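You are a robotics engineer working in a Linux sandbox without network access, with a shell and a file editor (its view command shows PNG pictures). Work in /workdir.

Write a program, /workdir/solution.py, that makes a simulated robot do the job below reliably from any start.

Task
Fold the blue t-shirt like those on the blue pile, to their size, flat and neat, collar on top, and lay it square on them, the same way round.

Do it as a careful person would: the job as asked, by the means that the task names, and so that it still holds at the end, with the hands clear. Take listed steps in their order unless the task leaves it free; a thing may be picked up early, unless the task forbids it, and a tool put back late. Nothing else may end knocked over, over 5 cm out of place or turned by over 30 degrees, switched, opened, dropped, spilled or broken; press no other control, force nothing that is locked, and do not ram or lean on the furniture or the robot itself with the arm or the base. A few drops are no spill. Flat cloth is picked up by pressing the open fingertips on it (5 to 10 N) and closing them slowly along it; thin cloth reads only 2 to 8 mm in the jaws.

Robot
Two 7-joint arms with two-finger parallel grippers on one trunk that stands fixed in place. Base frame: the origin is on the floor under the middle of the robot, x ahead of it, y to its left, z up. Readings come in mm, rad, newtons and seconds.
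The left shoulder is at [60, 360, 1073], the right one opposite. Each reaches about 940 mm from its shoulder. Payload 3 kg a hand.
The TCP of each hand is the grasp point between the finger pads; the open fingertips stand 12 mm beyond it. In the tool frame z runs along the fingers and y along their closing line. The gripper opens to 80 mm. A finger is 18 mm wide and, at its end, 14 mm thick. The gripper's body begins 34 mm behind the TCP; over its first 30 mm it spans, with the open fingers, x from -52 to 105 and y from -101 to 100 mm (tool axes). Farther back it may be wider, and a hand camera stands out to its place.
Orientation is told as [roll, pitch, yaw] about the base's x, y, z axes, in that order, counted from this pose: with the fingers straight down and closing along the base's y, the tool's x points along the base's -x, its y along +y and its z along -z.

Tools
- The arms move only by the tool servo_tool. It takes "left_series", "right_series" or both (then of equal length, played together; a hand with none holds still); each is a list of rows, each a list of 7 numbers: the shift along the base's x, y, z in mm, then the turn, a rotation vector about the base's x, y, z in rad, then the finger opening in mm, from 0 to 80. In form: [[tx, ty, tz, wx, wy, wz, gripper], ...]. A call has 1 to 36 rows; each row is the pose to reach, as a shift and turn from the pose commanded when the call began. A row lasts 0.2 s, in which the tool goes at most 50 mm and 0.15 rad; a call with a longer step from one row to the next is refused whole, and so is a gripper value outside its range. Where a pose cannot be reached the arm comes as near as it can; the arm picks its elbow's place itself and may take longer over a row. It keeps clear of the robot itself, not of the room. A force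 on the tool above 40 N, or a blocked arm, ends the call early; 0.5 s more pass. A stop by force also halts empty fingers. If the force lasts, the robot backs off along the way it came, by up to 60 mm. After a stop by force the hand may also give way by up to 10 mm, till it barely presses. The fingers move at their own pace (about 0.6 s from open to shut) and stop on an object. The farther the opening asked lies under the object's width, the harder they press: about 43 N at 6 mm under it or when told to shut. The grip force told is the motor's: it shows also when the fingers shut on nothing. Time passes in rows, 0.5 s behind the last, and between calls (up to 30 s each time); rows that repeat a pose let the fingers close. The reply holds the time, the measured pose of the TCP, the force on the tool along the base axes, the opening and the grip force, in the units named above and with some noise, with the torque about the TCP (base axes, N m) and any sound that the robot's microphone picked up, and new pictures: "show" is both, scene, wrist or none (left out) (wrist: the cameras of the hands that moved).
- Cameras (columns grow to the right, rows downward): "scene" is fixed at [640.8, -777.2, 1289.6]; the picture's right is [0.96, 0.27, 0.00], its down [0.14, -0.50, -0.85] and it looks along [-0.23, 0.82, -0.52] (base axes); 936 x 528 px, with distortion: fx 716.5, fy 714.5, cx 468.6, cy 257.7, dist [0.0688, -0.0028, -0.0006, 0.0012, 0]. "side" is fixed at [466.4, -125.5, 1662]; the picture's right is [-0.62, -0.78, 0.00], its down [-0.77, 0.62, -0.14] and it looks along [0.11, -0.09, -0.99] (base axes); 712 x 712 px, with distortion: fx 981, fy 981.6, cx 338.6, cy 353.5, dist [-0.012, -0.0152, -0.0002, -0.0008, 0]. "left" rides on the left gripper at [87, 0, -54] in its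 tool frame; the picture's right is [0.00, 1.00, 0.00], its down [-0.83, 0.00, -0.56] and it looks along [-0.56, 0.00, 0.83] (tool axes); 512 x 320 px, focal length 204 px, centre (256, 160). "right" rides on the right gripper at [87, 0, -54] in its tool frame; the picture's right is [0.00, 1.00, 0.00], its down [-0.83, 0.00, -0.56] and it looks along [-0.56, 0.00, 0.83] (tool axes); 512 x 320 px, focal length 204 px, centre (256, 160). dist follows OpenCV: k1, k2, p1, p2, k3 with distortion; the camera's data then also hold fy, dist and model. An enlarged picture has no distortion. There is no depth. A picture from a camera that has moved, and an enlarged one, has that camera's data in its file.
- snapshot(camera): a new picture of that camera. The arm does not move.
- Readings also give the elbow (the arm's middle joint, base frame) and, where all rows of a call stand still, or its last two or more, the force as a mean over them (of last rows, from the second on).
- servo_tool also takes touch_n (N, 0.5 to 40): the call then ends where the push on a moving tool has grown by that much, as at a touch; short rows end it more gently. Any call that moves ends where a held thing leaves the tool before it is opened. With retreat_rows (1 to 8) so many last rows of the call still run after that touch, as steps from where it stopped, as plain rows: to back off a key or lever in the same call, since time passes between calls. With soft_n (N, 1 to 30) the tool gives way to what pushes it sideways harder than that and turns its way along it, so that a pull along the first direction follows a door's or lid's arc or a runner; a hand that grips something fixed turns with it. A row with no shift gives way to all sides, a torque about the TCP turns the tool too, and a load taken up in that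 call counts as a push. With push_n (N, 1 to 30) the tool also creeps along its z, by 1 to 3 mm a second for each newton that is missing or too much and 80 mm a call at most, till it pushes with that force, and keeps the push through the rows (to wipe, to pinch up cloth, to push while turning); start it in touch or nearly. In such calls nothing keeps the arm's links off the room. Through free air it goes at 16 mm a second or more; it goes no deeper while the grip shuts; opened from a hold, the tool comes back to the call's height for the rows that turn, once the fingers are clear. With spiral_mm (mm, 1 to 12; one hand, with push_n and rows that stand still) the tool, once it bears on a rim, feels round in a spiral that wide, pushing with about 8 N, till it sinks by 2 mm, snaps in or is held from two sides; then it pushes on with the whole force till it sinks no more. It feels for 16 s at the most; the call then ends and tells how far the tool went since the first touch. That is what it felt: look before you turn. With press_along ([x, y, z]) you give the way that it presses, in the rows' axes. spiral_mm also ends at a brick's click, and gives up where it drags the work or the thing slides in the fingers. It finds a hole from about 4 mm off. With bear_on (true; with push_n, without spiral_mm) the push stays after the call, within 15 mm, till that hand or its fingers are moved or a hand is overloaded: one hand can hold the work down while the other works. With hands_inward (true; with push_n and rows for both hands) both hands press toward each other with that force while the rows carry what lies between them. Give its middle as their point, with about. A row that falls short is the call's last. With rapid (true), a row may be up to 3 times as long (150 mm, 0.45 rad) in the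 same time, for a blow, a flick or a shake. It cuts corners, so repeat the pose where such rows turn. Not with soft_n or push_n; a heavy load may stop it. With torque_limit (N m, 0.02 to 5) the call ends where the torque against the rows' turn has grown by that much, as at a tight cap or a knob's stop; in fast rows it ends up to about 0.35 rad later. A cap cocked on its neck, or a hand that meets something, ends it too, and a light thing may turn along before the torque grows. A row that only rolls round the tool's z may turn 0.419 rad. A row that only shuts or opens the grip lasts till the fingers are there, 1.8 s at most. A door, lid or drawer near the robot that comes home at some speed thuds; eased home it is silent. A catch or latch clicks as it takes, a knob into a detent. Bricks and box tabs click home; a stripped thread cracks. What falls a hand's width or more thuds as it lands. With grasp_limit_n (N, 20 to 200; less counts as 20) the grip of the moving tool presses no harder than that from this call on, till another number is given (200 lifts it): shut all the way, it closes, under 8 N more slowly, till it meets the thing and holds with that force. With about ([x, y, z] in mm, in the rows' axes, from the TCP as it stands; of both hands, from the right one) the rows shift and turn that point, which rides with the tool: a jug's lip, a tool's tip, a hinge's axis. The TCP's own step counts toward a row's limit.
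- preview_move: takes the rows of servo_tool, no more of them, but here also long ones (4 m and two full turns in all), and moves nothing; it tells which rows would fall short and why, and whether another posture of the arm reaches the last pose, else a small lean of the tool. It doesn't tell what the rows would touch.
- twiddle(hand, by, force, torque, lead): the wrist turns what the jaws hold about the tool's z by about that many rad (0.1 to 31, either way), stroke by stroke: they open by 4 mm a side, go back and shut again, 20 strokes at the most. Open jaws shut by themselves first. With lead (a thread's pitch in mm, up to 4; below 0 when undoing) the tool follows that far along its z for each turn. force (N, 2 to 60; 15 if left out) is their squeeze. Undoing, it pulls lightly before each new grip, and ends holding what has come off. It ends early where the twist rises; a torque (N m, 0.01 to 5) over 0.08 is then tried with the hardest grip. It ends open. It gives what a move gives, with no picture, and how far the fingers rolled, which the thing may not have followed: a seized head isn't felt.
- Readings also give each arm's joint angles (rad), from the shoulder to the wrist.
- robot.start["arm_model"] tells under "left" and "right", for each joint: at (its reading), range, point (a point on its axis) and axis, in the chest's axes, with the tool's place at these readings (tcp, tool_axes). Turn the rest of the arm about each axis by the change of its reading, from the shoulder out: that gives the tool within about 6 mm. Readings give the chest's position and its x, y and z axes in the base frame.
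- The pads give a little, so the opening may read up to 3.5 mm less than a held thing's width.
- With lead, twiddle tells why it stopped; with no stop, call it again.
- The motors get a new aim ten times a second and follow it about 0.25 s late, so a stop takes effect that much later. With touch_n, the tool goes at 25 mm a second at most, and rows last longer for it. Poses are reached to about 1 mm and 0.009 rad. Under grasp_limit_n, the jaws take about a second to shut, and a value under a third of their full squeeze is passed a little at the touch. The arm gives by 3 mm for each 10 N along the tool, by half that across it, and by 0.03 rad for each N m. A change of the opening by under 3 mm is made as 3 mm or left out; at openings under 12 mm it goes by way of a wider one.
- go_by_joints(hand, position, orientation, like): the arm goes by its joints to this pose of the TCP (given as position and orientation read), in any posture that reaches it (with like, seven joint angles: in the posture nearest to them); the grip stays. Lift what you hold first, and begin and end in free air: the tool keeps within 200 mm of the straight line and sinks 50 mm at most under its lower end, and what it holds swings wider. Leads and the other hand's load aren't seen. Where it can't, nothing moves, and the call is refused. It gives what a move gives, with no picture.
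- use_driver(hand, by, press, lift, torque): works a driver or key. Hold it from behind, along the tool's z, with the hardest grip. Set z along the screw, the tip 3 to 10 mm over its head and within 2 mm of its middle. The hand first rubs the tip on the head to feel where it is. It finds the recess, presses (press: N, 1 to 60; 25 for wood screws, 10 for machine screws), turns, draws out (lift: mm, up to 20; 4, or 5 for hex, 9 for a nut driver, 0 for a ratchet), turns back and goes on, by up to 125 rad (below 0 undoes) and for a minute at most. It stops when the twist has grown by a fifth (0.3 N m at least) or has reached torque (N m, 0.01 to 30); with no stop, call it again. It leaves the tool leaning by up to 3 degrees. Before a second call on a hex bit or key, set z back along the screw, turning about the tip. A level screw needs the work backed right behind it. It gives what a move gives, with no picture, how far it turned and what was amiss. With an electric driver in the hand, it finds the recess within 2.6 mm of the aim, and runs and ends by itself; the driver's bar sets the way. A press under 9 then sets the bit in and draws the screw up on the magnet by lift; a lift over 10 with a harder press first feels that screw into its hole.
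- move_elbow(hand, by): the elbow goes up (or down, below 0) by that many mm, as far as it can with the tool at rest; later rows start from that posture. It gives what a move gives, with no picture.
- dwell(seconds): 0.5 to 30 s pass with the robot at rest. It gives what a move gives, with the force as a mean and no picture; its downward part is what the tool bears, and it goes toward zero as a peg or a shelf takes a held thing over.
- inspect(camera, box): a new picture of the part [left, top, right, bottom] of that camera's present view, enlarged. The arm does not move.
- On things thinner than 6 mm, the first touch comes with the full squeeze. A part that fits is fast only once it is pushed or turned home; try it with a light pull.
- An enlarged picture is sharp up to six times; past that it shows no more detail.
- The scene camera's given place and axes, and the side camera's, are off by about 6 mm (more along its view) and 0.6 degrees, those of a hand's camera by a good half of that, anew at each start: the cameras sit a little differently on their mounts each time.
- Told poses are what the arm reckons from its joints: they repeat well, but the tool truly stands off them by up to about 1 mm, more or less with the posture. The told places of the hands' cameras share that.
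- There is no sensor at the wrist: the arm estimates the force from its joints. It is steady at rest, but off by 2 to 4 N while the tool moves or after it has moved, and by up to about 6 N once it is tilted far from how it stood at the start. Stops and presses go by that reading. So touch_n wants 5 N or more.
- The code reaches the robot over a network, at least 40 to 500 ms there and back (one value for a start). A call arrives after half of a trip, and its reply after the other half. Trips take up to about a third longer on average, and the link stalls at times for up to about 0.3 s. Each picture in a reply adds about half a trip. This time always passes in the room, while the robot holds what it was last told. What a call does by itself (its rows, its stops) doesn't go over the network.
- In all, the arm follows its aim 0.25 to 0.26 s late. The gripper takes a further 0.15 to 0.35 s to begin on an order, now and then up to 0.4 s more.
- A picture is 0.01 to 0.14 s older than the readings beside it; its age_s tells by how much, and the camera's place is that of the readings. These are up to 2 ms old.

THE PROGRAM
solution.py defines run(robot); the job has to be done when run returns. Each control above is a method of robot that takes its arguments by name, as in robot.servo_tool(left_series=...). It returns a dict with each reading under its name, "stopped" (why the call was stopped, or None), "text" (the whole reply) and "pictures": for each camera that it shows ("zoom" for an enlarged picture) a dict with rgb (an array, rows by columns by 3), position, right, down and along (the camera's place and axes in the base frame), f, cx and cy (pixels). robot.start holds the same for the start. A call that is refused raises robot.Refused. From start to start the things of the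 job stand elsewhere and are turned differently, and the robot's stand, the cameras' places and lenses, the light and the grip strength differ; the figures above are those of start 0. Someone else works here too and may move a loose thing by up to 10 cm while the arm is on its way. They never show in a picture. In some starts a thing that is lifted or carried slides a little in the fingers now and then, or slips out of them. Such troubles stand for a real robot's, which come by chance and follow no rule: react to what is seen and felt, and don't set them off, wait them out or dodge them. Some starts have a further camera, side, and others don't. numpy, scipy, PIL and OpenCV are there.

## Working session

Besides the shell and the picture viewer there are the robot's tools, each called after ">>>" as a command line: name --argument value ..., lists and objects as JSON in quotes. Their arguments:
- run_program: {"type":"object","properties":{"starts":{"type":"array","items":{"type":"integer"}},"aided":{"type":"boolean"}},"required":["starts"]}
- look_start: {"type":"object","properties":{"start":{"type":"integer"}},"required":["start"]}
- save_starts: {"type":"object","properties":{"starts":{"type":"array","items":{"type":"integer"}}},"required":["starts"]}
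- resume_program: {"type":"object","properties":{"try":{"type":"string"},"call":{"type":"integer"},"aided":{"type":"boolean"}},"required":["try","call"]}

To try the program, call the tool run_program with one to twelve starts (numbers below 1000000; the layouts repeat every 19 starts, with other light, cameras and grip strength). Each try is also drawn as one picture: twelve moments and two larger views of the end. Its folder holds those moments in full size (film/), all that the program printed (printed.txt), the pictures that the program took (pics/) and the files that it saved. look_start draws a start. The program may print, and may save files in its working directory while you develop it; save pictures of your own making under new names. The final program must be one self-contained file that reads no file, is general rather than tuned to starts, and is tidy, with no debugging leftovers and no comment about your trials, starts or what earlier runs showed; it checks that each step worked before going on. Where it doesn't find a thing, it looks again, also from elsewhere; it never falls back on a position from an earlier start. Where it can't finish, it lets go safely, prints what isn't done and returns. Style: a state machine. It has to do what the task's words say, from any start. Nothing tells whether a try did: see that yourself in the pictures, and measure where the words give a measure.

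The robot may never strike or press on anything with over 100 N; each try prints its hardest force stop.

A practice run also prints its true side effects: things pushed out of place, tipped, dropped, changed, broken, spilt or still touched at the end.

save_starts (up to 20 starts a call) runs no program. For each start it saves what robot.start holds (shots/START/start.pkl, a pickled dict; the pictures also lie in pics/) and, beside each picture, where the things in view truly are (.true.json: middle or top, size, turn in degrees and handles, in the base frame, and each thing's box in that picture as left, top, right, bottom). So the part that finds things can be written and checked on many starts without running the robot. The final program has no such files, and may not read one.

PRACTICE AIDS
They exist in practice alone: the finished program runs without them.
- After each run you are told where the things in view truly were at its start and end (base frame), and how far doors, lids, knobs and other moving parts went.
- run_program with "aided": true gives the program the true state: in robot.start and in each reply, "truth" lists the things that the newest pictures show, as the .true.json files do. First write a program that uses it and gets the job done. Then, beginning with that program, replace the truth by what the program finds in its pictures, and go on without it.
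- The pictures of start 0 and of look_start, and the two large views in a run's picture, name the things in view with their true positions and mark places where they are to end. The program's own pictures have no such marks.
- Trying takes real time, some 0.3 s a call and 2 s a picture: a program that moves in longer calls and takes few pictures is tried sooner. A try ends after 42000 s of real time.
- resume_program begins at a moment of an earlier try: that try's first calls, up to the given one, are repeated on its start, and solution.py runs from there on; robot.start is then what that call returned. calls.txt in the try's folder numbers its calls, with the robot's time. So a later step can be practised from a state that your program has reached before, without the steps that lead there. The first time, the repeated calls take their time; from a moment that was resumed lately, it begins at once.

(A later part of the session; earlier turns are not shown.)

>>> run_program --starts '[171,173,174,177,178,181,183,184,185,186,187,188]' --aided false

```text
start 171: the program ran to its end; ended at 2613 s after 862 calls; force stops 1, the hardest at 40 N; side effects: none; picture: runs/037_start171/film.png
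truly, at the start (base frame, mm): blue t-shirt middle [603.0, -240.0, 762.0], its own corners (two of the hem, then the upper outer ends) [[551.0, -262.0, 743.0], [607.0, -234.0, 742.0], [634.0, -303.0, 741.0], [561.0, -124.0, 742.0]], the middle of its top edge [649.0, -206.0, 742.0], 22% lying open; red pilot middle [538.0, 272.0, 758.0], turned -90.0 degrees; folded blue t-shirt middle [732.0, 40.0, 771.0], turned -88.0 degrees; yellow cloth middle [706.0, -567.0, 761.0], its own corners [[640.0, -506.0, 741.0], [594.0, -568.0, 761.0], [812.0, -644.0, 743.0], [751.0, -455.0, 743.0]], 24% lying open; red tail fin middle [528.0, 362.0, 768.0], turned -82.0 degrees
truly, at the end (base frame, mm): blue t-shirt middle [722.0, 41.0, 798.0], its own corners (two of the hem, then the upper outer ends) [[821.0, 79.0, 794.0], [810.0, 38.0, 803.0], [769.0, 60.0, 792.0], [729.0, 88.0, 799.0]], the middle of its top edge [823.0, 39.0, 806.0], 25% lying open; black engine middle [503.0, 482.0, 757.0], turned -96.0 degrees
Step: survey
Step: find pile
Step: assess
Step: hang by corner
Step: draw out
Step: take tail
Step: draw out
Step: take tail
Step: spread
Step: assess
Step: hang by hem
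Step: lay away
Step: assess
Step: fold sides
Step: fold sides
Step: fold sides
Step: fold sides
Step: fold in half
Step: fold in half
Step: fold in half
Step: recover
Step: assess
Step: hang by corner
Step: draw out
Step: take tail
Step: draw out
Step: take tail
Step: spread
Step: recover
Step: assess
Step: hang by corner
Step: draw out
Step: take tail
Step: draw out
Step: take tail
Step: spread
Step: assess
Step: spread
Step: assess
Step: hang by hem
Step: lay away
Step: assess
Step: fold sides
Step: fold sides
Step: fold sides
Step: fold sides
Step: fold in half
Step: take packet
Step: lay on pile
Step: check
Step: clear pile
Step: recover
Step: assess
Step: hang by corner
Step: draw out
Step: take tail
Step: draw out
Step: take tail
Step: draw out
Step: take tail
Step: spread
Step: assess
Step: spread
Step: assess
Step: hang by hem
Step: lay sideways
Step: assess
Step: hang by hem
Step: recover
Step: assess
Step: hang by corner
Step: draw out
Step: take tail
Step: draw out
Step: take tail
Step: spread
Step: assess
Step: spread
Step: assess
Step: hang by hem
Step: lay sideways
Step: assess
Step: hang by hem
Step: recover
Step: assess
Step: hang by corner
Step: draw out
Step: take tail
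Step: draw out
Step: take tail
Step: spread
Step: assess
Step: spread
Step: assess
Step: hang by corner
Step: draw out
Step: take tail
Step: draw out
Step: take tail
Step: spread
Step: assess
Step: spread
Step: assess
Step: spread
Step: recover
Step: assess
Step: hang by corner
Step: draw out
Step: take tail
Step: draw out
Step: take tail
Step: spread
Step: assess
Step: spread
Step: assess
Step: hang by hem
Step: lay sideways
Step: assess
Step: hang by corner
Step: draw out
Step: take tail
Step: spread
Step: assess
Step: spread
Step: recover
Step: assess
Step: hang by corner
Step: draw out
Step: take tail
Step: draw out
Step: take tail
Step: spread
Step: assess
Step: spread
Step: assess
Step: hang by hem
Step: lay away
Step: assess
Step: fold sides
Step: fold sides
Step: fold sides
Step: fold sides
Step: fold in half
Step: take packet
Step: lay on pile
Step: check
Done: the shirt lies folded on the pile.

start 173: the program ran to its end; ended at 1321 s after 433 calls; force stops 0; side effects: none; picture: runs/037_start173/film.png
truly, at the start (base frame, mm): blue t-shirt middle [562.0, 8.0, 762.0], its own corners (two of the hem, then the upper outer ends) [[510.0, -12.0, 743.0], [567.0, 13.0, 742.0], [590.0, -56.0, 741.0], [526.0, 125.0, 742.0]], the middle of its top edge [610.0, 39.0, 742.0], 22% lying open; yellow cloth middle [655.0, -367.0, 761.0], its own corners [[590.0, -306.0, 741.0], [544.0, -368.0, 761.0], [762.0, -444.0, 743.0], [701.0, -256.0, 743.0]], 24% lying open; folded blue t-shirt middle [685.0, 255.0, 771.0], turned -111.0 degrees; folded blue t-shirt middle [694.0, 258.0, 750.0], turned -114.0 degrees; red pilot middle [488.0, 472.0, 758.0], turned -90.0 degrees; blue pilot middle [628.0, 472.0, 758.0], turned -90.0 degrees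; wing thumb nut middle [558.0, 522.0, 746.0], turned -90.0 degrees
truly, at the end (base frame, mm): blue t-shirt middle [677.0, 262.0, 795.0], its own corners (two of the hem, then the upper outer ends) [[784.0, 259.0, 787.0], [720.0, 170.0, 788.0], [712.0, 287.0, 786.0], [690.0, 213.0, 796.0]], the middle of its top edge [777.0, 224.0, 794.0], 29% lying open; red tail fin middle [478.0, 562.0, 768.0], turned -82.0 degrees; black engine middle [453.0, 682.0, 757.0], turned -96.0 degrees; red pilot middle [488.0, 472.0, 758.0], turned -90.0 degrees; wing thumb nut middle [558.0, 582.0, 746.0], turned -90.0 degrees; wing thumb nut middle [558.0, 522.0, 746.0], turned -90.0 degrees; brass sleeve middle [628.0, 582.0, 762.0], turned -90.0 degrees
Step: survey
Step: find pile
Step: assess
Step: hang by corner
Step: draw out
Step: take tail
Step: spread
Step: assess
Step: hang by hem
Step: lay away
Step: assess
Step: hang by hem
Step: lay away
Step: assess
Step: hang by hem
Step: lay sideways
Step: assess
Step: spread
Step: assess
Step: hang by hem
Step: lay away
Step: assess
Step: spread
Step: assess
Step: spread
Step: assess
Step: spread
Step: assess
Step: spread
Step: assess
Step: hang by corner
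Step: draw out
Step: take tail
Step: spread
Step: assess
Step: hang by hem
Step: lay away
Step: assess
Step: fold sides
Step: fold sides
Step: fold sides
Step: fold sides
Step: fold in half
Step: recover
Step: assess
Step: hang by corner
Step: draw out
Step: take tail
Step: draw out
Step: take tail
Step: spread
Step: assess
Step: spread
Step: assess
Step: spread
Step: assess
Step: hang by hem
Step: lay sideways
Step: assess
Step: hang by hem
Step: lay away
Step: assess
Step: fold sides
Step: fold sides
Step: fold sides
Step: fold in half
Step: take packet
Step: lay on pile
Step: check
Done: the shirt lies folded on the pile.

start 174: the program ran to its end; ended at 1082 s after 364 calls; force stops 0; side effects: none; picture: runs/037_start174/film.png
truly, at the start (base frame, mm): blue t-shirt middle [614.0, -239.0, 762.0], its own corners (two of the hem, then the upper outer ends) [[573.0, -277.0, 743.0], [616.0, -232.0, 742.0], [664.0, -288.0, 741.0], [537.0, -143.0, 741.0]], the middle of its top edge [647.0, -192.0, 742.0], 22% lying open; folded blue t-shirt middle [492.0, 58.0, 771.0], turned -90.0 degrees; folded blue t-shirt middle [502.0, 61.0, 750.0], turned -93.0 degrees; yellow cloth middle [606.0, -617.0, 761.0], its own corners [[540.0, -556.0, 741.0], [494.0, -618.0, 761.0], [712.0, -694.0, 743.0], [651.0, -505.0, 743.0]], 24% lying open; blue pilot middle [578.0, 222.0, 758.0], turned -90.0 degrees; wing strut middle [690.0, 225.0, 792.0], turned -90.0 degrees; red pilot middle [438.0, 222.0, 758.0], turned -90.0 degrees; wing strut middle [690.0, 263.0, 792.0], turned -90.0 degrees; brass sleeve middle [578.0, 282.0, 762.0], turned -90.0 degrees; wing thumb nut middle [508.0, 272.0, 746.0], turned -90.0 degrees; wooden propeller middle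 [644.0, 282.0, 768.0], turned -90.0 degrees; wing strut middle [690.0, 301.0, 792.0], turned -90.0 degrees
truly, at the end (base frame, mm): blue t-shirt middle [488.0, 62.0, 795.0], its own corners (two of the hem, then the upper outer ends) [[588.0, 73.0, 800.0], [584.0, 29.0, 795.0], [490.0, 56.0, 794.0], [510.0, 40.0, 808.0]], the middle of its top edge [595.0, 68.0, 799.0], 27% lying open; biplane fuselage middle [568.0, 527.0, 812.0], turned -90.0 degrees; yellow cloth middle [606.0, -617.0, 761.0], its own corners [[540.0, -556.0, 741.0], [494.0, -618.0, 761.0], [712.0, -694.0, 743.0], [651.0, -505.0, 743.0]], 24% lying open; black engine middle [403.0, 432.0, 757.0], turned -96.0 degrees
Step: survey
Step: find pile
Step: assess
Step: hang by corner
Step: draw out
Step: take tail
Step: draw out
Step: take tail
Step: spread
Step: assess
Step: spread
Step: assess
Step: hang by hem
Step: lay away
Step: assess
Step: fold sides
Step: fold sides
Step: fold sides
Step: fold in half
Step: take packet
Step: begin anew
Step: assess
Step: hang by corner
Step: draw out
Step: take tail
Step: draw out
Step: take tail
Step: spread
Step: assess
Step: spread
Step: assess
Step: hang by corner
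Step: draw out
Step: take tail
Step: spread
Step: assess
Step: spread
Step: assess
Step: hang by corner
Step: draw out
Step: take tail
Step: spread
Step: assess
Step: spread
Step: assess
Step: hang by hem
Step: lay sideways
Step: assess
Step: hang by hem
Step: lay away
Step: assess
Step: fold sides
Step: fold sides
Step: fold sides
Step: fold in half
Step: take packet
Step: lay on pile
Step: check
Done: the shirt lies folded on the pile.

start 177: the program ran to its end; ended at 1164 s after 403 calls; force stops 0; side effects: none; picture: runs/037_start177/film.png
truly, at the start (base frame, mm): blue t-shirt middle [505.0, 0.0, 762.0], its own corners (two of the hem, then the upper outer ends) [[450.0, -8.0, 743.0], [510.0, 4.0, 742.0], [519.0, -69.0, 741.0], [495.0, 123.0, 741.0]], the middle of its top edge [559.0, 21.0, 742.0], 22% lying open; yellow cloth middle [556.0, -367.0, 761.0], its own corners [[490.0, -306.0, 741.0], [444.0, -368.0, 761.0], [662.0, -444.0, 743.0], [601.0, -255.0, 743.0]], 24% lying open; folded blue t-shirt middle [579.0, 271.0, 771.0], turned -62.0 degrees; folded blue t-shirt middle [585.0, 276.0, 750.0], turned -64.0 degrees
truly, at the end (base frame, mm): blue t-shirt middle [575.0, 272.0, 797.0], its own corners (two of the hem, then the upper outer ends) [[638.0, 348.0, 803.0], [651.0, 279.0, 798.0], [597.0, 235.0, 790.0], [535.0, 319.0, 802.0]], the middle of its top edge [661.0, 324.0, 796.0], 26% lying open; brass sleeve middle [528.0, 582.0, 762.0], turned -90.0 degrees; brass sleeve middle [528.0, 532.0, 762.0], turned -90.0 degrees; wing thumb nut middle [458.0, 582.0, 746.0], turned -90.0 degrees; red tail fin middle [378.0, 562.0, 768.0], turned -82.0 degrees; wing strut middle [640.0, 589.0, 792.0], turned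 -90.0 degrees; wooden propeller middle [594.0, 532.0, 768.0], turned -90.0 degrees; wing thumb nut middle [458.0, 522.0, 746.0], turned -90.0 degrees; wing strut middle [640.0, 551.0, 792.0], turned -90.0 degrees; black engine middle [353.0, 682.0, 757.0], turned -96.0 degrees; red pilot middle [388.0, 472.0, 758.0], turned -90.0 degrees; wing strut middle [640.0, 513.0, 792.0], turned -90.0 degrees; blue pilot middle [528.0, 472.0, 758.0], turned -90.0 degrees; biplane fuselage middle [518.0, 777.0, 812.0], turned -90.0 degrees; wing strut middle [640.0, 475.0, 792.0], turned -90.0 degrees
Step: survey
Step: find pile
Step: assess
Step: hang by corner
Step: draw out
Step: take tail
Step: spread
Step: assess
Step: spread
Step: assess
Step: hang by hem
Step: lay sideways
Step: assess
Step: hang by hem
Step: lay away
Step: assess
Step: spread
Step: assess
Step: hang by hem
Step: lay away
Step: assess
Step: spread
Step: assess
Step: hang by hem
Step: lay away
Step: assess
Step: fold sides
Step: fold sides
Step: fold sides
Step: fold in half
Step: fold in half
Step: take packet
Step: begin anew
Step: assess
Step: hang by corner
Step: draw out
Step: take tail
Step: draw out
Step: take tail
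Step: draw out
Step: take tail
Step: spread
Step: assess
Step: hang by corner
Step: draw out
Step: take tail
Step: draw out
Step: take tail
Step: spread
Step: assess
Step: spread
Step: assess
Step: spread
Step: assess
Step: hang by hem
Step: lay away
Step: assess
Step: fold sides
Step: fold sides
Step: fold sides
Step: fold in half
Step: take packet
Step: lay on pile
Step: check
Done: the shirt lies folded on the pile.

start 178: the program ran to its end; ended at 434 s after 153 calls; force stops 0; side effects: none; picture: runs/037_start178/film.png
truly, at the start (base frame, mm): blue t-shirt middle [636.0, -189.0, 762.0], its own corners (two of the hem, then the upper outer ends) [[589.0, -219.0, 743.0], [639.0, -182.0, 742.0], [677.0, -245.0, 741.0], [577.0, -81.0, 742.0]], the middle of its top edge [677.0, -147.0, 742.0], 22% lying open; folded blue t-shirt middle [703.0, 115.0, 771.0], turned -75.0 degrees; red pilot middle [488.0, 272.0, 758.0], turned -90.0 degrees; folded blue t-shirt middle [713.0, 128.0, 750.0], turned -78.0 degrees; blue pilot middle [628.0, 272.0, 758.0], turned -90.0 degrees; wing thumb nut middle [558.0, 322.0, 746.0], turned -90.0 degrees; wing strut middle [740.0, 275.0, 792.0], turned -90.0 degrees; brass sleeve middle [628.0, 332.0, 762.0], turned -90.0 degrees; red tail fin middle [478.0, 362.0, 768.0], turned -82.0 degrees; wooden propeller middle [694.0, 332.0, 768.0], turned -90.0 degrees; wing strut middle [740.0, 313.0, 792.0], turned -90.0 degrees
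truly, at the end (base frame, mm): blue t-shirt middle [692.0, 115.0, 794.0], its own corners (two of the hem, then the upper outer ends) [[784.0, 179.0, 788.0], [794.0, 95.0, 790.0], [700.0, 146.0, 791.0], [689.0, 140.0, 797.0]], the middle of its top edge [794.0, 126.0, 784.0], 27% lying open; black engine middle [453.0, 482.0, 757.0], turned -96.0 degrees; biplane fuselage middle [618.0, 577.0, 812.0], turned -90.0 degrees
Step: survey
Step: find pile
Step: assess
Step: hang by corner
Step: draw out
Step: take tail
Step: draw out
Step: take tail
Step: spread
Step: assess
Step: spread
Step: assess
Step: hang by hem
Step: lay away
Step: assess
Step: fold sides
Step: fold sides
Step: fold sides
Step: fold in half
Step: take packet
Step: lay on pile
Step: check
Done: the shirt lies folded on the pile.

start 181: the program ran to its end; ended at 2431 s after 736 calls; force stops 0; side effects: none; picture: runs/037_start181/film.png
truly, at the start (base frame, mm): blue t-shirt middle [611.0, -177.0, 762.0], its own corners (two of the hem, then the upper outer ends) [[567.0, -210.0, 743.0], [614.0, -170.0, 742.0], [657.0, -230.0, 741.0], [543.0, -74.0, 742.0]], the middle of its top edge [648.0, -132.0, 742.0], 22% lying open; yellow cloth middle [705.0, -517.0, 761.0], its own corners [[640.0, -456.0, 741.0], [594.0, -518.0, 761.0], [812.0, -594.0, 743.0], [751.0, -406.0, 743.0]], 24% lying open; folded blue t-shirt middle [736.0, 150.0, 771.0], turned -118.0 degrees; folded blue t-shirt middle [745.0, 153.0, 750.0], turned -120.0 degrees; red pilot middle [538.0, 322.0, 758.0], turned -90.0 degrees; blue pilot middle [678.0, 322.0, 758.0], turned -90.0 degrees
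truly, at the end (base frame, mm): blue t-shirt middle [733.0, 153.0, 795.0], its own corners (two of the hem, then the upper outer ends) [[811.0, 129.0, 804.0], [791.0, 103.0, 805.0], [787.0, 145.0, 793.0], [768.0, 192.0, 791.0]], the middle of its top edge [821.0, 103.0, 787.0], 28% lying open; black engine middle [503.0, 532.0, 757.0], turned -96.0 degrees
Step: survey
Step: find pile
Step: assess
Step: hang by corner
Step: draw out
Step: take tail
Step: spread
Step: assess
Step: hang by hem
Step: lay sideways
Step: assess
Step: hang by hem
Step: lay away
Step: assess
Step: spread
Step: recover
Step: assess
Step: hang by corner
Step: draw out
Step: take tail
Step: draw out
Step: take tail
Step: spread
Step: assess
Step: hang by hem
Step: lay away
Step: assess
Step: fold sides
Step: fold sides
Step: fold sides
Step: fold in half
Step: take packet
Step: begin anew
Step: assess
Step: hang by corner
Step: draw out
Step: take tail
Step: draw out
Step: take tail
Step: spread
Step: assess
Step: spread
Step: assess
Step: spread
Step: assess
Step: spread
Step: assess
Step: hang by hem
Step: lay sideways
Step: assess
Step: hang by hem
Step: lay away
Step: assess
Step: spread
Step: assess
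Step: hang by hem
Step: lay away
Step: assess
Step: spread
Step: assess
Step: hang by hem
Step: lay away
Step: assess
Step: fold sides
Step: fold sides
Step: fold sides
Step: fold in half
Step: take packet
Step: begin anew
Step: assess
Step: hang by corner
Step: draw out
Step: take tail
Step: draw out
Step: take tail
Step: spread
Step: assess
Step: spread
Step: assess
Step: hang by hem
Step: lay sideways
Step: assess
Step: hang by hem
Step: lay away
Step: assess
Step: fold sides
Step: fold sides
Step: fold sides
Step: fold in half
Step: take packet
Step: lay on pile
Step: check
Step: clear pile
Step: recover
Step: assess
Step: hang by corner
Step: draw out
Step: take tail
Step: draw out
Step: take tail
Step: spread
Step: assess
Step: spread
Step: assess
Step: spread
Step: assess
Step: hang by hem
Step: lay sideways
Step: assess
Step: hang by hem
Step: lay away
Step: assess
Step: fold sides
Step: fold sides
Step: fold sides
Step: fold in half
Step: take packet
Step: lay on pile
Step: check
Done: the shirt lies folded on the pile.

start 183: the program ran to its end; ended at 3532 s after 1220 calls; force stops 0; side effects: none; picture: runs/037_start183/film.png
truly, at the start (base frame, mm): blue t-shirt middle [718.0, -219.0, 762.0], its own corners (two of the hem, then the upper outer ends) [[664.0, -233.0, 743.0], [723.0, -214.0, 742.0], [738.0, -286.0, 741.0], [696.0, -98.0, 742.0]], the middle of its top edge [769.0, -193.0, 742.0], 22% lying open; folded blue t-shirt middle [743.0, 154.0, 771.0], turned -65.0 degrees; red pilot middle [588.0, 322.0, 758.0], turned -90.0 degrees; folded blue t-shirt middle [750.0, 160.0, 750.0], turned -68.0 degrees; blue pilot middle [728.0, 322.0, 758.0], turned -90.0 degrees; wing thumb nut middle [658.0, 372.0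, 746.0], turned -90.0 degrees; red tail fin middle [578.0, 412.0, 768.0], turned -82.0 degrees
truly, at the end (base frame, mm): blue t-shirt middle [729.0, 152.0, 796.0], its own corners (two of the hem, then the upper outer ends) [[819.0, 199.0, 795.0], [848.0, 161.0, 791.0], [774.0, 120.0, 792.0], [689.0, 194.0, 794.0]], the middle of its top edge [813.0, 203.0, 798.0], 26% lying open; black engine middle [553.0, 532.0, 757.0], turned -96.0 degrees
des
Step: fold sides
Step: fold in half
Step: begin anew
Step: assess
Step: hang by corner
Step: draw out
Step: take tail
Step: spread
Step: assess
Step: hang by corner
Step: draw out
Step: take tail
Step: spread
Step: assess
Step: spread
Step: assess
Step: hang by corner
Step: draw out
Step: take tail
Step: spread
Step: assess
Step: spread
Step: assess
Step: spread
Step: assess
Step: hang by hem
Step: lay away
Step: assess
Step: hang by corner
Step: draw out
Step: take tail
Step: spread
Step: assess
Step: spread
Step: recover
Step: assess
Step: hang by corner
Step: draw out
Step: take tail
Step: draw out
Step: take tail
Step: spread
Step: assess
Step: spread
Step: assess
Step: hang by hem
Step: lay away
Step: assess
Step: fold sides
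Step: fold sides
Step: fold sides
Step: fold in half
Step: take packet
Step: lay on pile
Step: check
Step: clear pile
Step: recover
Step: assess
Step: hang by corner
Step: draw out
Step: take tail
Step: draw out
Step: take tail
Step: spread
Step: assess
Step: spread
Step: assess
Step: hang by hem
Step: lay sideways
Step: assess
Step: hang by hem
Step: assess
Step: hang by hem
Step: lay away
Step: assess
Step: spread
Step: assess
Step: hang by hem
Step: lay away
Step: assess
Step: fold sides
Step: fold sides
Step: fold sides
Step: fold in half
Step: take packet
Step: begin anew
Step: assess
Step: hang by corner
Step: draw out
Step: take tail
Step: draw out
Step: take tail
Step: draw out
Step: take tail
Step: draw out
Step: take tail
Step: spread
Step: assess
Step: spread
Step: assess
Step: hang by hem
Step: lay sideways
Step: assess
Step: hang by hem
Step: lay away
Step: assess
Step: spread
Step: assess
Step: hang by hem
Step: lay away
Step: assess
Step: fold sides
Step: fold sides
Step: fold sides
Step: fold in half
Step: take packet
Step: lay on pile
Step: check
Step: clear pile
Step: recover
Step: assess
Step: hang by corner
Step: draw out
Step: take tail
Step: draw out
Step: take tail
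Step: spread
Step: assess
Step: hang by corner
Step: draw out
Step: take tail
Step: spread
Step: assess
Step: spread
Step: assess
Step: hang by hem
Step: lay away
Step: assess
Step: spread
Step: recover
Step: assess
Step: hang by corner
Step: draw out
Step: take tail
Step: draw out
Step: take tail
Step: spread
Step: assess
Step: hang by hem
Step: lay away
Step: assess
Step: fold sides
Step: fold sides
Step: fold sides
Step: fold in half
Step: take packet
Step: lay on pile
Step: check
Not done: the folded shirt does not lie square on the pile.

start 184: the program ran to its end; ended at 2971 s after 851 calls; force stops 0; side effects: none; picture: runs/037_start184/film.png
truly, at the start (base frame, mm): blue t-shirt middle [658.0, -213.0, 762.0], its own corners (two of the hem, then the upper outer ends) [[605.0, -231.0, 743.0], [662.0, -208.0, 742.0], [685.0, -278.0, 741.0], [625.0, -94.0, 742.0]], the middle of its top edge [707.0, -182.0, 742.0], 22% lying open; folded blue t-shirt middle [533.0, 159.0, 771.0], turned -83.0 degrees; folded blue t-shirt middle [545.0, 168.0, 750.0], turned -86.0 degrees; wing strut middle [740.0, 325.0, 792.0], turned -90.0 degrees; blue pilot middle [628.0, 322.0, 758.0], turned -90.0 degrees; yellow cloth middle [656.0, -517.0, 761.0], its own corners [[590.0, -456.0, 741.0], [544.0, -518.0, 761.0], [762.0, -594.0, 743.0], [701.0, -405.0, 743.0]], 24% lying open; wing strut middle [740.0, 363.0, 792.0], turned -90.0 degrees; wooden propeller middle [694.0, 382.0, 768.0], turned -90.0 degrees; red pilot middle [488.0, 322.0, 758.0], turned -90.0 degrees; brass sleeve middle [628.0, 382.0, 762.0], turned -90.0 degrees; wing strut middle [740.0, 401.0, 792.0], turned -90.0 degrees; strut block middle [718.0, 382.0, 755.0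], turned -90.0 degrees
truly, at the end (base frame, mm): blue t-shirt middle [516.0, 163.0, 794.0], its own corners (two of the hem, then the upper outer ends) [[590.0, 198.0, 796.0], [590.0, 141.0, 795.0], [558.0, 187.0, 788.0], [545.0, 160.0, 794.0]], the middle of its top edge [620.0, 184.0, 784.0], 29% lying open; black engine middle [453.0, 532.0, 757.0], turned -96.0 degrees; biplane fuselage middle [618.0, 627.0, 812.0], turned -90.0 degrees
Step: survey
Step: find pile
Step: assess
Step: hang by corner
Step: draw out
Step: take tail
Step: draw out
Step: take tail
Step: spread
Step: assess
Step: hang by hem
Step: lay away
Step: assess
Step: fold sides
Step: fold sides
Step: fold sides
Step: fold in half
Step: take packet
Step: lay on pile
Step: check
Step: clear pile
Step: recover
Step: assess
Step: hang by corner
Step: draw out
Step: take tail
Step: draw out
Step: take tail
Step: spread
Step: assess
Step: hang by hem
Step: assess
Step: hang by hem
Step: lay away
Step: assess
Step: spread
Step: assess
Step: hang by hem
Step: lay away
Step: assess
Step: spread
Step: assess
Step: hang by hem
Step: lay away
Step: assess
Step: spread
Step: assess
Step: hang by hem
Step: lay away
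Step: assess
Step: spread
Step: assess
Step: hang by hem
Step: lay away
Step: assess
Step: spread
Step: assess
Step: hang by hem
Step: lay away
Step: assess
Step: spread
Step: assess
Step: hang by hem
Step: lay away
Step: assess
Step: hang by corner
Step: draw out
Step: take tail
Step: spread
Step: assess
Step: spread
Step: assess
Step: hang by corner
Step: draw out
Step: take tail
Step: spread
Step: assess
Step: spread
Step: assess
Step: hang by hem
Step: lay sideways
Step: assess
Step: hang by hem
Step: lay away
Step: assess
Step: fold sides
Step: fold sides
Step: fold sides
Step: fold in half
Step: take packet
Step: begin anew
Step: assess
Step: hang by corner
Step: draw out
Step: take tail
Step: draw out
Step: take tail
Step: draw out
Step: take tail
Step: spread
Step: assess
Step: spread
Step: assess
Step: hang by corner
Step: draw out
Step: take tail
Step: spread
Step: assess
Step: spread
Step: assess
Step: hang by hem
Step: recover
Step: assess
Step: hang by corner
Step: draw out
Step: take tail
Step: draw out
Step: take tail
Step: spread
Step: assess
Step: hang by hem
Step: assess
Step: hang by hem
Step: lay away
Step: assess
Step: hang by hem
Step: lay sideways
Step: assess
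Step: hang by hem
Step: lay sideways
Step: assess
Step: spread
Step: assess
Step: hang by hem
Step: lay away
Step: assess
Step: fold sides
Step: fold sides
Step: fold sides
Step: fold in half
Step: take packet
Step: lay on pile
Step: check
Done: the shirt lies folded on the pile.

start 185: the program ran to its end; ended at 3325 s after 1140 calls; force stops 1, the hardest at 40 N; side effects: none; picture: runs/037_start185/film.png
truly, at the start (base frame, mm): blue t-shirt middle [475.0, 61.0, 762.0], its own corners (two of the hem, then the upper outer ends) [[426.0, 36.0, 743.0], [479.0, 67.0, 742.0], [511.0, 1.0, 741.0], [426.0, 174.0, 741.0]], the middle of its top edge [519.0, 98.0, 742.0], 22% lying open; yellow cloth middle [505.0, -317.0, 761.0], its own corners [[440.0, -256.0, 741.0], [394.0, -318.0, 761.0], [612.0, -394.0, 743.0], [551.0, -205.0, 743.0]], 24% lying open; folded blue t-shirt middle [386.0, 326.0, 771.0], turned -98.0 degrees; folded blue t-shirt middle [396.0, 322.0, 750.0], turned -101.0 degrees; wing strut middle [590.0, 525.0, 792.0], turned -90.0 degrees
truly, at the end (base frame, mm): blue t-shirt middle [373.0, 333.0, 795.0], its own corners (two of the hem, then the upper outer ends) [[461.0, 345.0, 798.0], [462.0, 269.0, 799.0], [400.0, 330.0, 786.0], [434.0, 329.0, 793.0]], the middle of its top edge [478.0, 326.0, 794.0], 29% lying open; wing strut middle [590.0, 601.0, 792.0], turned -90.0 degrees; wooden propeller middle [544.0, 582.0, 768.0], turned -90.0 degrees; wing strut middle [590.0, 563.0, 792.0], turned -90.0 degrees; wing strut middle [590.0, 639.0, 792.0], turned -90.0 degrees; brass sleeve middle [478.0, 582.0, 762.0], turned -90.0 degrees; brass sleeve middle [478.0, 632.0, 762.0], turned -90.0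 degrees; wing strut middle [590.0, 525.0, 792.0], turned -90.0 degrees; blue pilot middle [478.0, 522.0, 758.0], turned -90.0 degrees; wing thumb nut middle [408.0, 572.0, 746.0], turned -90.0 degrees; wing thumb nut middle [408.0, 632.0, 746.0], turned -90.0 degrees; red tail fin middle [328.0, 612.0, 768.0], turned -82.0 degrees; red pilot middle [338.0, 522.0, 758.0], turned -90.0 degrees; strut block middle [568.0, 582.0, 755.0], turned -90.0 degrees
ld in half
Step: take packet
Step: lay on pile
Step: check
Step: clear pile
Step: recover
Step: assess
Step: hang by corner
Step: draw out
Step: take tail
Step: draw out
Step: take tail
Step: spread
Step: assess
Step: spread
Step: assess
Step: hang by hem
Step: lay away
Step: assess
Step: spread
Step: assess
Step: hang by hem
Step: lay away
Step: assess
Step: fold sides
Step: fold sides
Step: fold sides
Step: fold in half
Step: take packet
Step: lay on pile
Step: check
Step: clear pile
Step: recover
Step: assess
Step: hang by corner
Step: draw out
Step: take tail
Step: draw out
Step: take tail
Step: spread
Step: assess
Step: spread
Step: assess
Step: hang by corner
Step: draw out
Step: take tail
Step: spread
Step: assess
Step: hang by hem
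Step: lay sideways
Step: assess
Step: hang by hem
Step: lay away
Step: assess
Step: spread
Step: assess
Step: hang by hem
Step: lay away
Step: assess
Step: fold sides
Step: fold sides
Step: fold sides
Step: fold in half
Step: take packet
Step: begin anew
Step: assess
Step: hang by corner
Step: draw out
Step: take tail
Step: draw out
Step: take tail
Step: draw out
Step: take tail
Step: spread
Step: assess
Step: spread
Step: assess
Step: hang by hem
Step: lay sideways
Step: assess
Step: hang by hem
Step: lay away
Step: assess
Step: fold sides
Step: fold sides
Step: fold sides
Step: fold in half
Step: take packet
Step: begin anew
Step: assess
Step: hang by corner
Step: draw out
Step: take tail
Step: draw out
Step: take tail
Step: spread
Step: assess
Step: spread
Step: assess
Step: hang by hem
Step: lay away
Step: assess
Step: spread
Step: assess
Step: hang by hem
Step: lay away
Step: assess
Step: fold sides
Step: fold sides
Step: fold sides
Step: fold in half
Step: take packet
Step: lay on pile
Step: check
Step: clear pile
Step: recover
Step: assess
Step: hang by corner
Step: draw out
Step: take tail
Step: draw out
Step: take tail
Step: spread
Step: assess
Step: spread
Step: assess
Step: spread
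Step: assess
Step: hang by corner
Step: draw out
Step: take tail
Step: spread
Step: assess
Step: spread
Step: assess
Step: spread
Step: recover
Step: assess
Step: hang by corner
Step: draw out
Step: take tail
Step: draw out
Step: take tail
Step: spread
Step: assess
Step: hang by hem
Step: lay sideways
Step: assess
Step: hang by hem
Step: lay away
Step: assess
Step: fold sides
Step: fold sides
Step: fold sides
Step: fold in half
Step: take packet
Step: lay on pile
Step: check
Not done: the folded shirt does not lie square on the pile.

start 186: the program ran to its end; ended at 500 s after 185 calls; force stops 0; side effects: none; picture: runs/037_start186/film.png
truly, at the start (base frame, mm): blue t-shirt middle [469.0, 26.0, 762.0], its own corners (two of the hem, then the upper outer ends) [[428.0, -12.0, 743.0], [471.0, 33.0, 742.0], [520.0, -22.0, 741.0], [390.0, 121.0, 741.0]], the middle of its top edge [501.0, 74.0, 742.0], 22% lying open; folded blue t-shirt middle [473.0, 300.0, 771.0], turned -90.0 degrees; folded blue t-shirt middle [483.0, 303.0, 750.0], turned -93.0 degrees; yellow cloth middle [505.0, -317.0, 761.0], its own corners [[440.0, -256.0, 741.0], [394.0, -318.0, 761.0], [612.0, -394.0, 743.0], [551.0, -206.0, 743.0]], 24% lying open; wing strut middle [590.0, 525.0, 792.0], turned -90.0 degrees; blue pilot middle [478.0, 522.0, 758.0], turned -90.0 degrees; wing strut middle [590.0, 563.0, 792.0], turned -90.0 degrees; wooden propeller middle [544.0, 582.0, 768.0], turned -90.0 degrees
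truly, at the end (base frame, mm): blue t-shirt middle [462.0, 299.0, 795.0], its own corners (two of the hem, then the upper outer ends) [[537.0, 340.0, 796.0], [532.0, 217.0, 792.0], [477.0, 304.0, 786.0], [461.0, 321.0, 799.0]], the middle of its top edge [561.0, 306.0, 785.0], 27% lying open; wing strut middle [590.0, 601.0, 792.0], turned -90.0 degrees; wooden propeller middle [544.0, 582.0, 768.0], turned -90.0 degrees; wing strut middle [590.0, 563.0, 792.0], turned -90.0 degrees; wing strut middle [590.0, 639.0, 792.0], turned -90.0 degrees; brass sleeve middle [478.0, 582.0, 762.0], turned -90.0 degrees; brass sleeve middle [478.0, 632.0, 762.0], turned -90.0 degrees; wing strut middle [590.0, 525.0, 792.0], turned -90.0 degrees; blue pilot middle [478.0, 522.0, 758.0], turned -90.0 degrees; wing thumb nut middle [408.0, 572.0, 746.0], turned -90.0 degrees; wing thumb nut middle [408.0, 632.0, 746.0], turned -90.0 degrees; red tail fin middle [328.0, 612.0, 768.0], turned -82.0 degrees; red pilot middle [338.0, 522.0, 758.0], turned -90.0 degrees; strut block middle [568.0, 582.0, 755.0], turned -90.0 degrees
Step: survey
Step: find pile
Step: assess
Step: hang by corner
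Step: draw out
Step: take tail
Step: spread
Step: assess
Step: hang by hem
Step: lay sideways
Step: assess
Step: hang by hem
Step: lay away
Step: assess
Step: spread
Step: assess
Step: hang by hem
Step: lay away
Step: assess
Step: fold sides
Step: fold sides
Step: fold sides
Step: fold in half
Step: fold in half
Step: take packet
Step: lay on pile
Step: check
Done: the shirt lies folded on the pile.

start 187: the program ran to its end; ended at 887 s after 297 calls; force stops 0; side effects: none; picture: runs/037_start187/film.png
truly, at the start (base frame, mm): blue t-shirt middle [583.0, -279.0, 762.0], its own corners (two of the hem, then the upper outer ends) [[536.0, -308.0, 743.0], [586.0, -272.0, 742.0], [624.0, -336.0, 741.0], [525.0, -170.0, 742.0]], the middle of its top edge [624.0, -238.0, 742.0], 22% lying open; folded blue t-shirt middle [534.0, -9.0, 771.0], turned -112.0 degrees; folded blue t-shirt middle [544.0, -5.0, 750.0], turned -115.0 degrees; red pilot middle [438.0, 172.0, 758.0], turned -90.0 degrees; blue pilot middle [578.0, 172.0, 758.0], turned -90.0 degrees; wing strut middle [690.0, 175.0, 792.0], turned -90.0 degrees; yellow cloth middle [606.0, -667.0, 761.0], its own corners [[540.0, -606.0, 741.0], [494.0, -668.0, 761.0], [712.0, -744.0, 743.0], [651.0, -555.0, 743.0]], 24% lying open; wing thumb nut middle [508.0, 222.0, 746.0], turned -90.0 degrees; brass sleeve middle [578.0, 232.0, 762.0], turned -90.0 degrees; wing strut middle [690.0, 213.0, 792.0], turned -90.0 degrees; wooden propeller middle [644.0, 232.0, 768.0], turned -90.0 degrees
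truly, at the end (base frame, mm): blue t-shirt middle [530.0, -1.0, 796.0], its own corners (two of the hem, then the upper outer ends) [[622.0, -2.0, 794.0], [604.0, -55.0, 795.0], [530.0, -16.0, 789.0], [560.0, 13.0, 787.0]], the middle of its top edge [622.0, -48.0, 787.0], 27% lying open; biplane fuselage middle [568.0, 477.0, 812.0], turned -90.0 degrees; yellow cloth middle [606.0, -667.0, 761.0], its own corners [[540.0, -606.0, 741.0], [494.0, -668.0, 761.0], [712.0, -744.0, 743.0], [651.0, -555.0, 743.0]], 24% lying open
Step: survey
Step: find pile
Step: assess
Step: hang by corner
Step: draw out
Step: take tail
Step: draw out
Step: take tail
Step: spread
Step: assess
Step: hang by hem
Step: lay away
Step: assess
Step: fold sides
Step: fold sides
Step: fold sides
Step: fold in half
Step: take packet
Step: lay on pile
Step: check
Step: clear pile
Step: recover
Step: assess
Step: hang by corner
Step: draw out
Step: take tail
Step: draw out
Step: take tail
Step: spread
Step: assess
Step: spread
Step: assess
Step: spread
Step: assess
Step: hang by hem
Step: lay away
Step: assess
Step: fold sides
Step: fold sides
Step: fold sides
Step: fold in half
Step: take packet
Step: lay on pile
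Step: check
Done: the shirt lies folded on the pile.

start 188: the program ran to its end; ended at 508 s after 171 calls; force stops 0; side effects: none; picture: runs/037_start188/film.png
truly, at the start (base frame, mm): blue t-shirt middle [636.0, -92.0, 762.0], its own corners (two of the hem, then the upper outer ends) [[583.0, -108.0, 743.0], [641.0, -87.0, 742.0], [660.0, -158.0, 741.0], [609.0, 28.0, 741.0]], the middle of its top edge [687.0, -64.0, 742.0], 22% lying open; folded blue t-shirt middle [743.0, 128.0, 771.0], turned -81.0 degrees; folded blue t-shirt middle [754.0, 139.0, 750.0], turned -84.0 degrees; yellow cloth middle [705.0, -467.0, 761.0], its own corners [[640.0, -406.0, 741.0], [594.0, -468.0, 761.0], [812.0, -544.0, 743.0], [751.0, -356.0, 743.0]], 24% lying open; wing strut middle [790.0, 375.0, 792.0], turned -90.0 degrees; blue pilot middle [678.0, 372.0, 758.0], turned -90.0 degrees; red pilot middle [538.0, 372.0, 758.0], turned -90.0 degrees; wing strut middle [790.0, 413.0, 792.0], turned -90.0 degrees; wooden propeller middle [744.0, 432.0, 768.0], turned -90.0 degrees; brass sleeve middle [678.0, 432.0, 762.0], turned -90.0 degrees; wing thumb nut middle [608.0, 422.0, 746.0], turned -90.0 degrees; wing strut middle [790.0, 451.0, 792.0], turned -90.0 degrees; strut block middle [768.0, 432.0, 755.0], turned -90.0 degrees; brass sleeve middle [678.0, 482.0, 762.0], turned -90.0 degrees; wing strut middle [790.0, 489.0, 792.0], turned -90.0 degrees
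truly, at the end (base frame, mm): blue t-shirt middle [739.0, 129.0, 796.0], its own corners (two of the hem, then the upper outer ends) [[827.0, 161.0, 783.0], [835.0, 105.0, 786.0], [756.0, 159.0, 790.0], [793.0, 106.0, 800.0]], the middle of its top edge [844.0, 149.0, 796.0], 26% lying open; black engine middle [503.0, 582.0, 757.0], turned -96.0 degrees; red tail fin middle [528.0, 462.0, 768.0], turned -82.0 degrees
Step: survey
Step: find pile
Step: assess
Step: hang by corner
Step: draw out
Step: take tail
Step: spread
Step: assess
Step: spread
Step: assess
Step: spread
Step: assess
Step: hang by hem
Step: lay sideways
Step: assess
Step: hang by hem
Step: lay away
Step: assess
Step: fold sides
Step: fold sides
Step: fold sides
Step: fold in half
Step: take packet
Step: lay on pile
Step: check
Done: the shirt lies folded on the pile.
```

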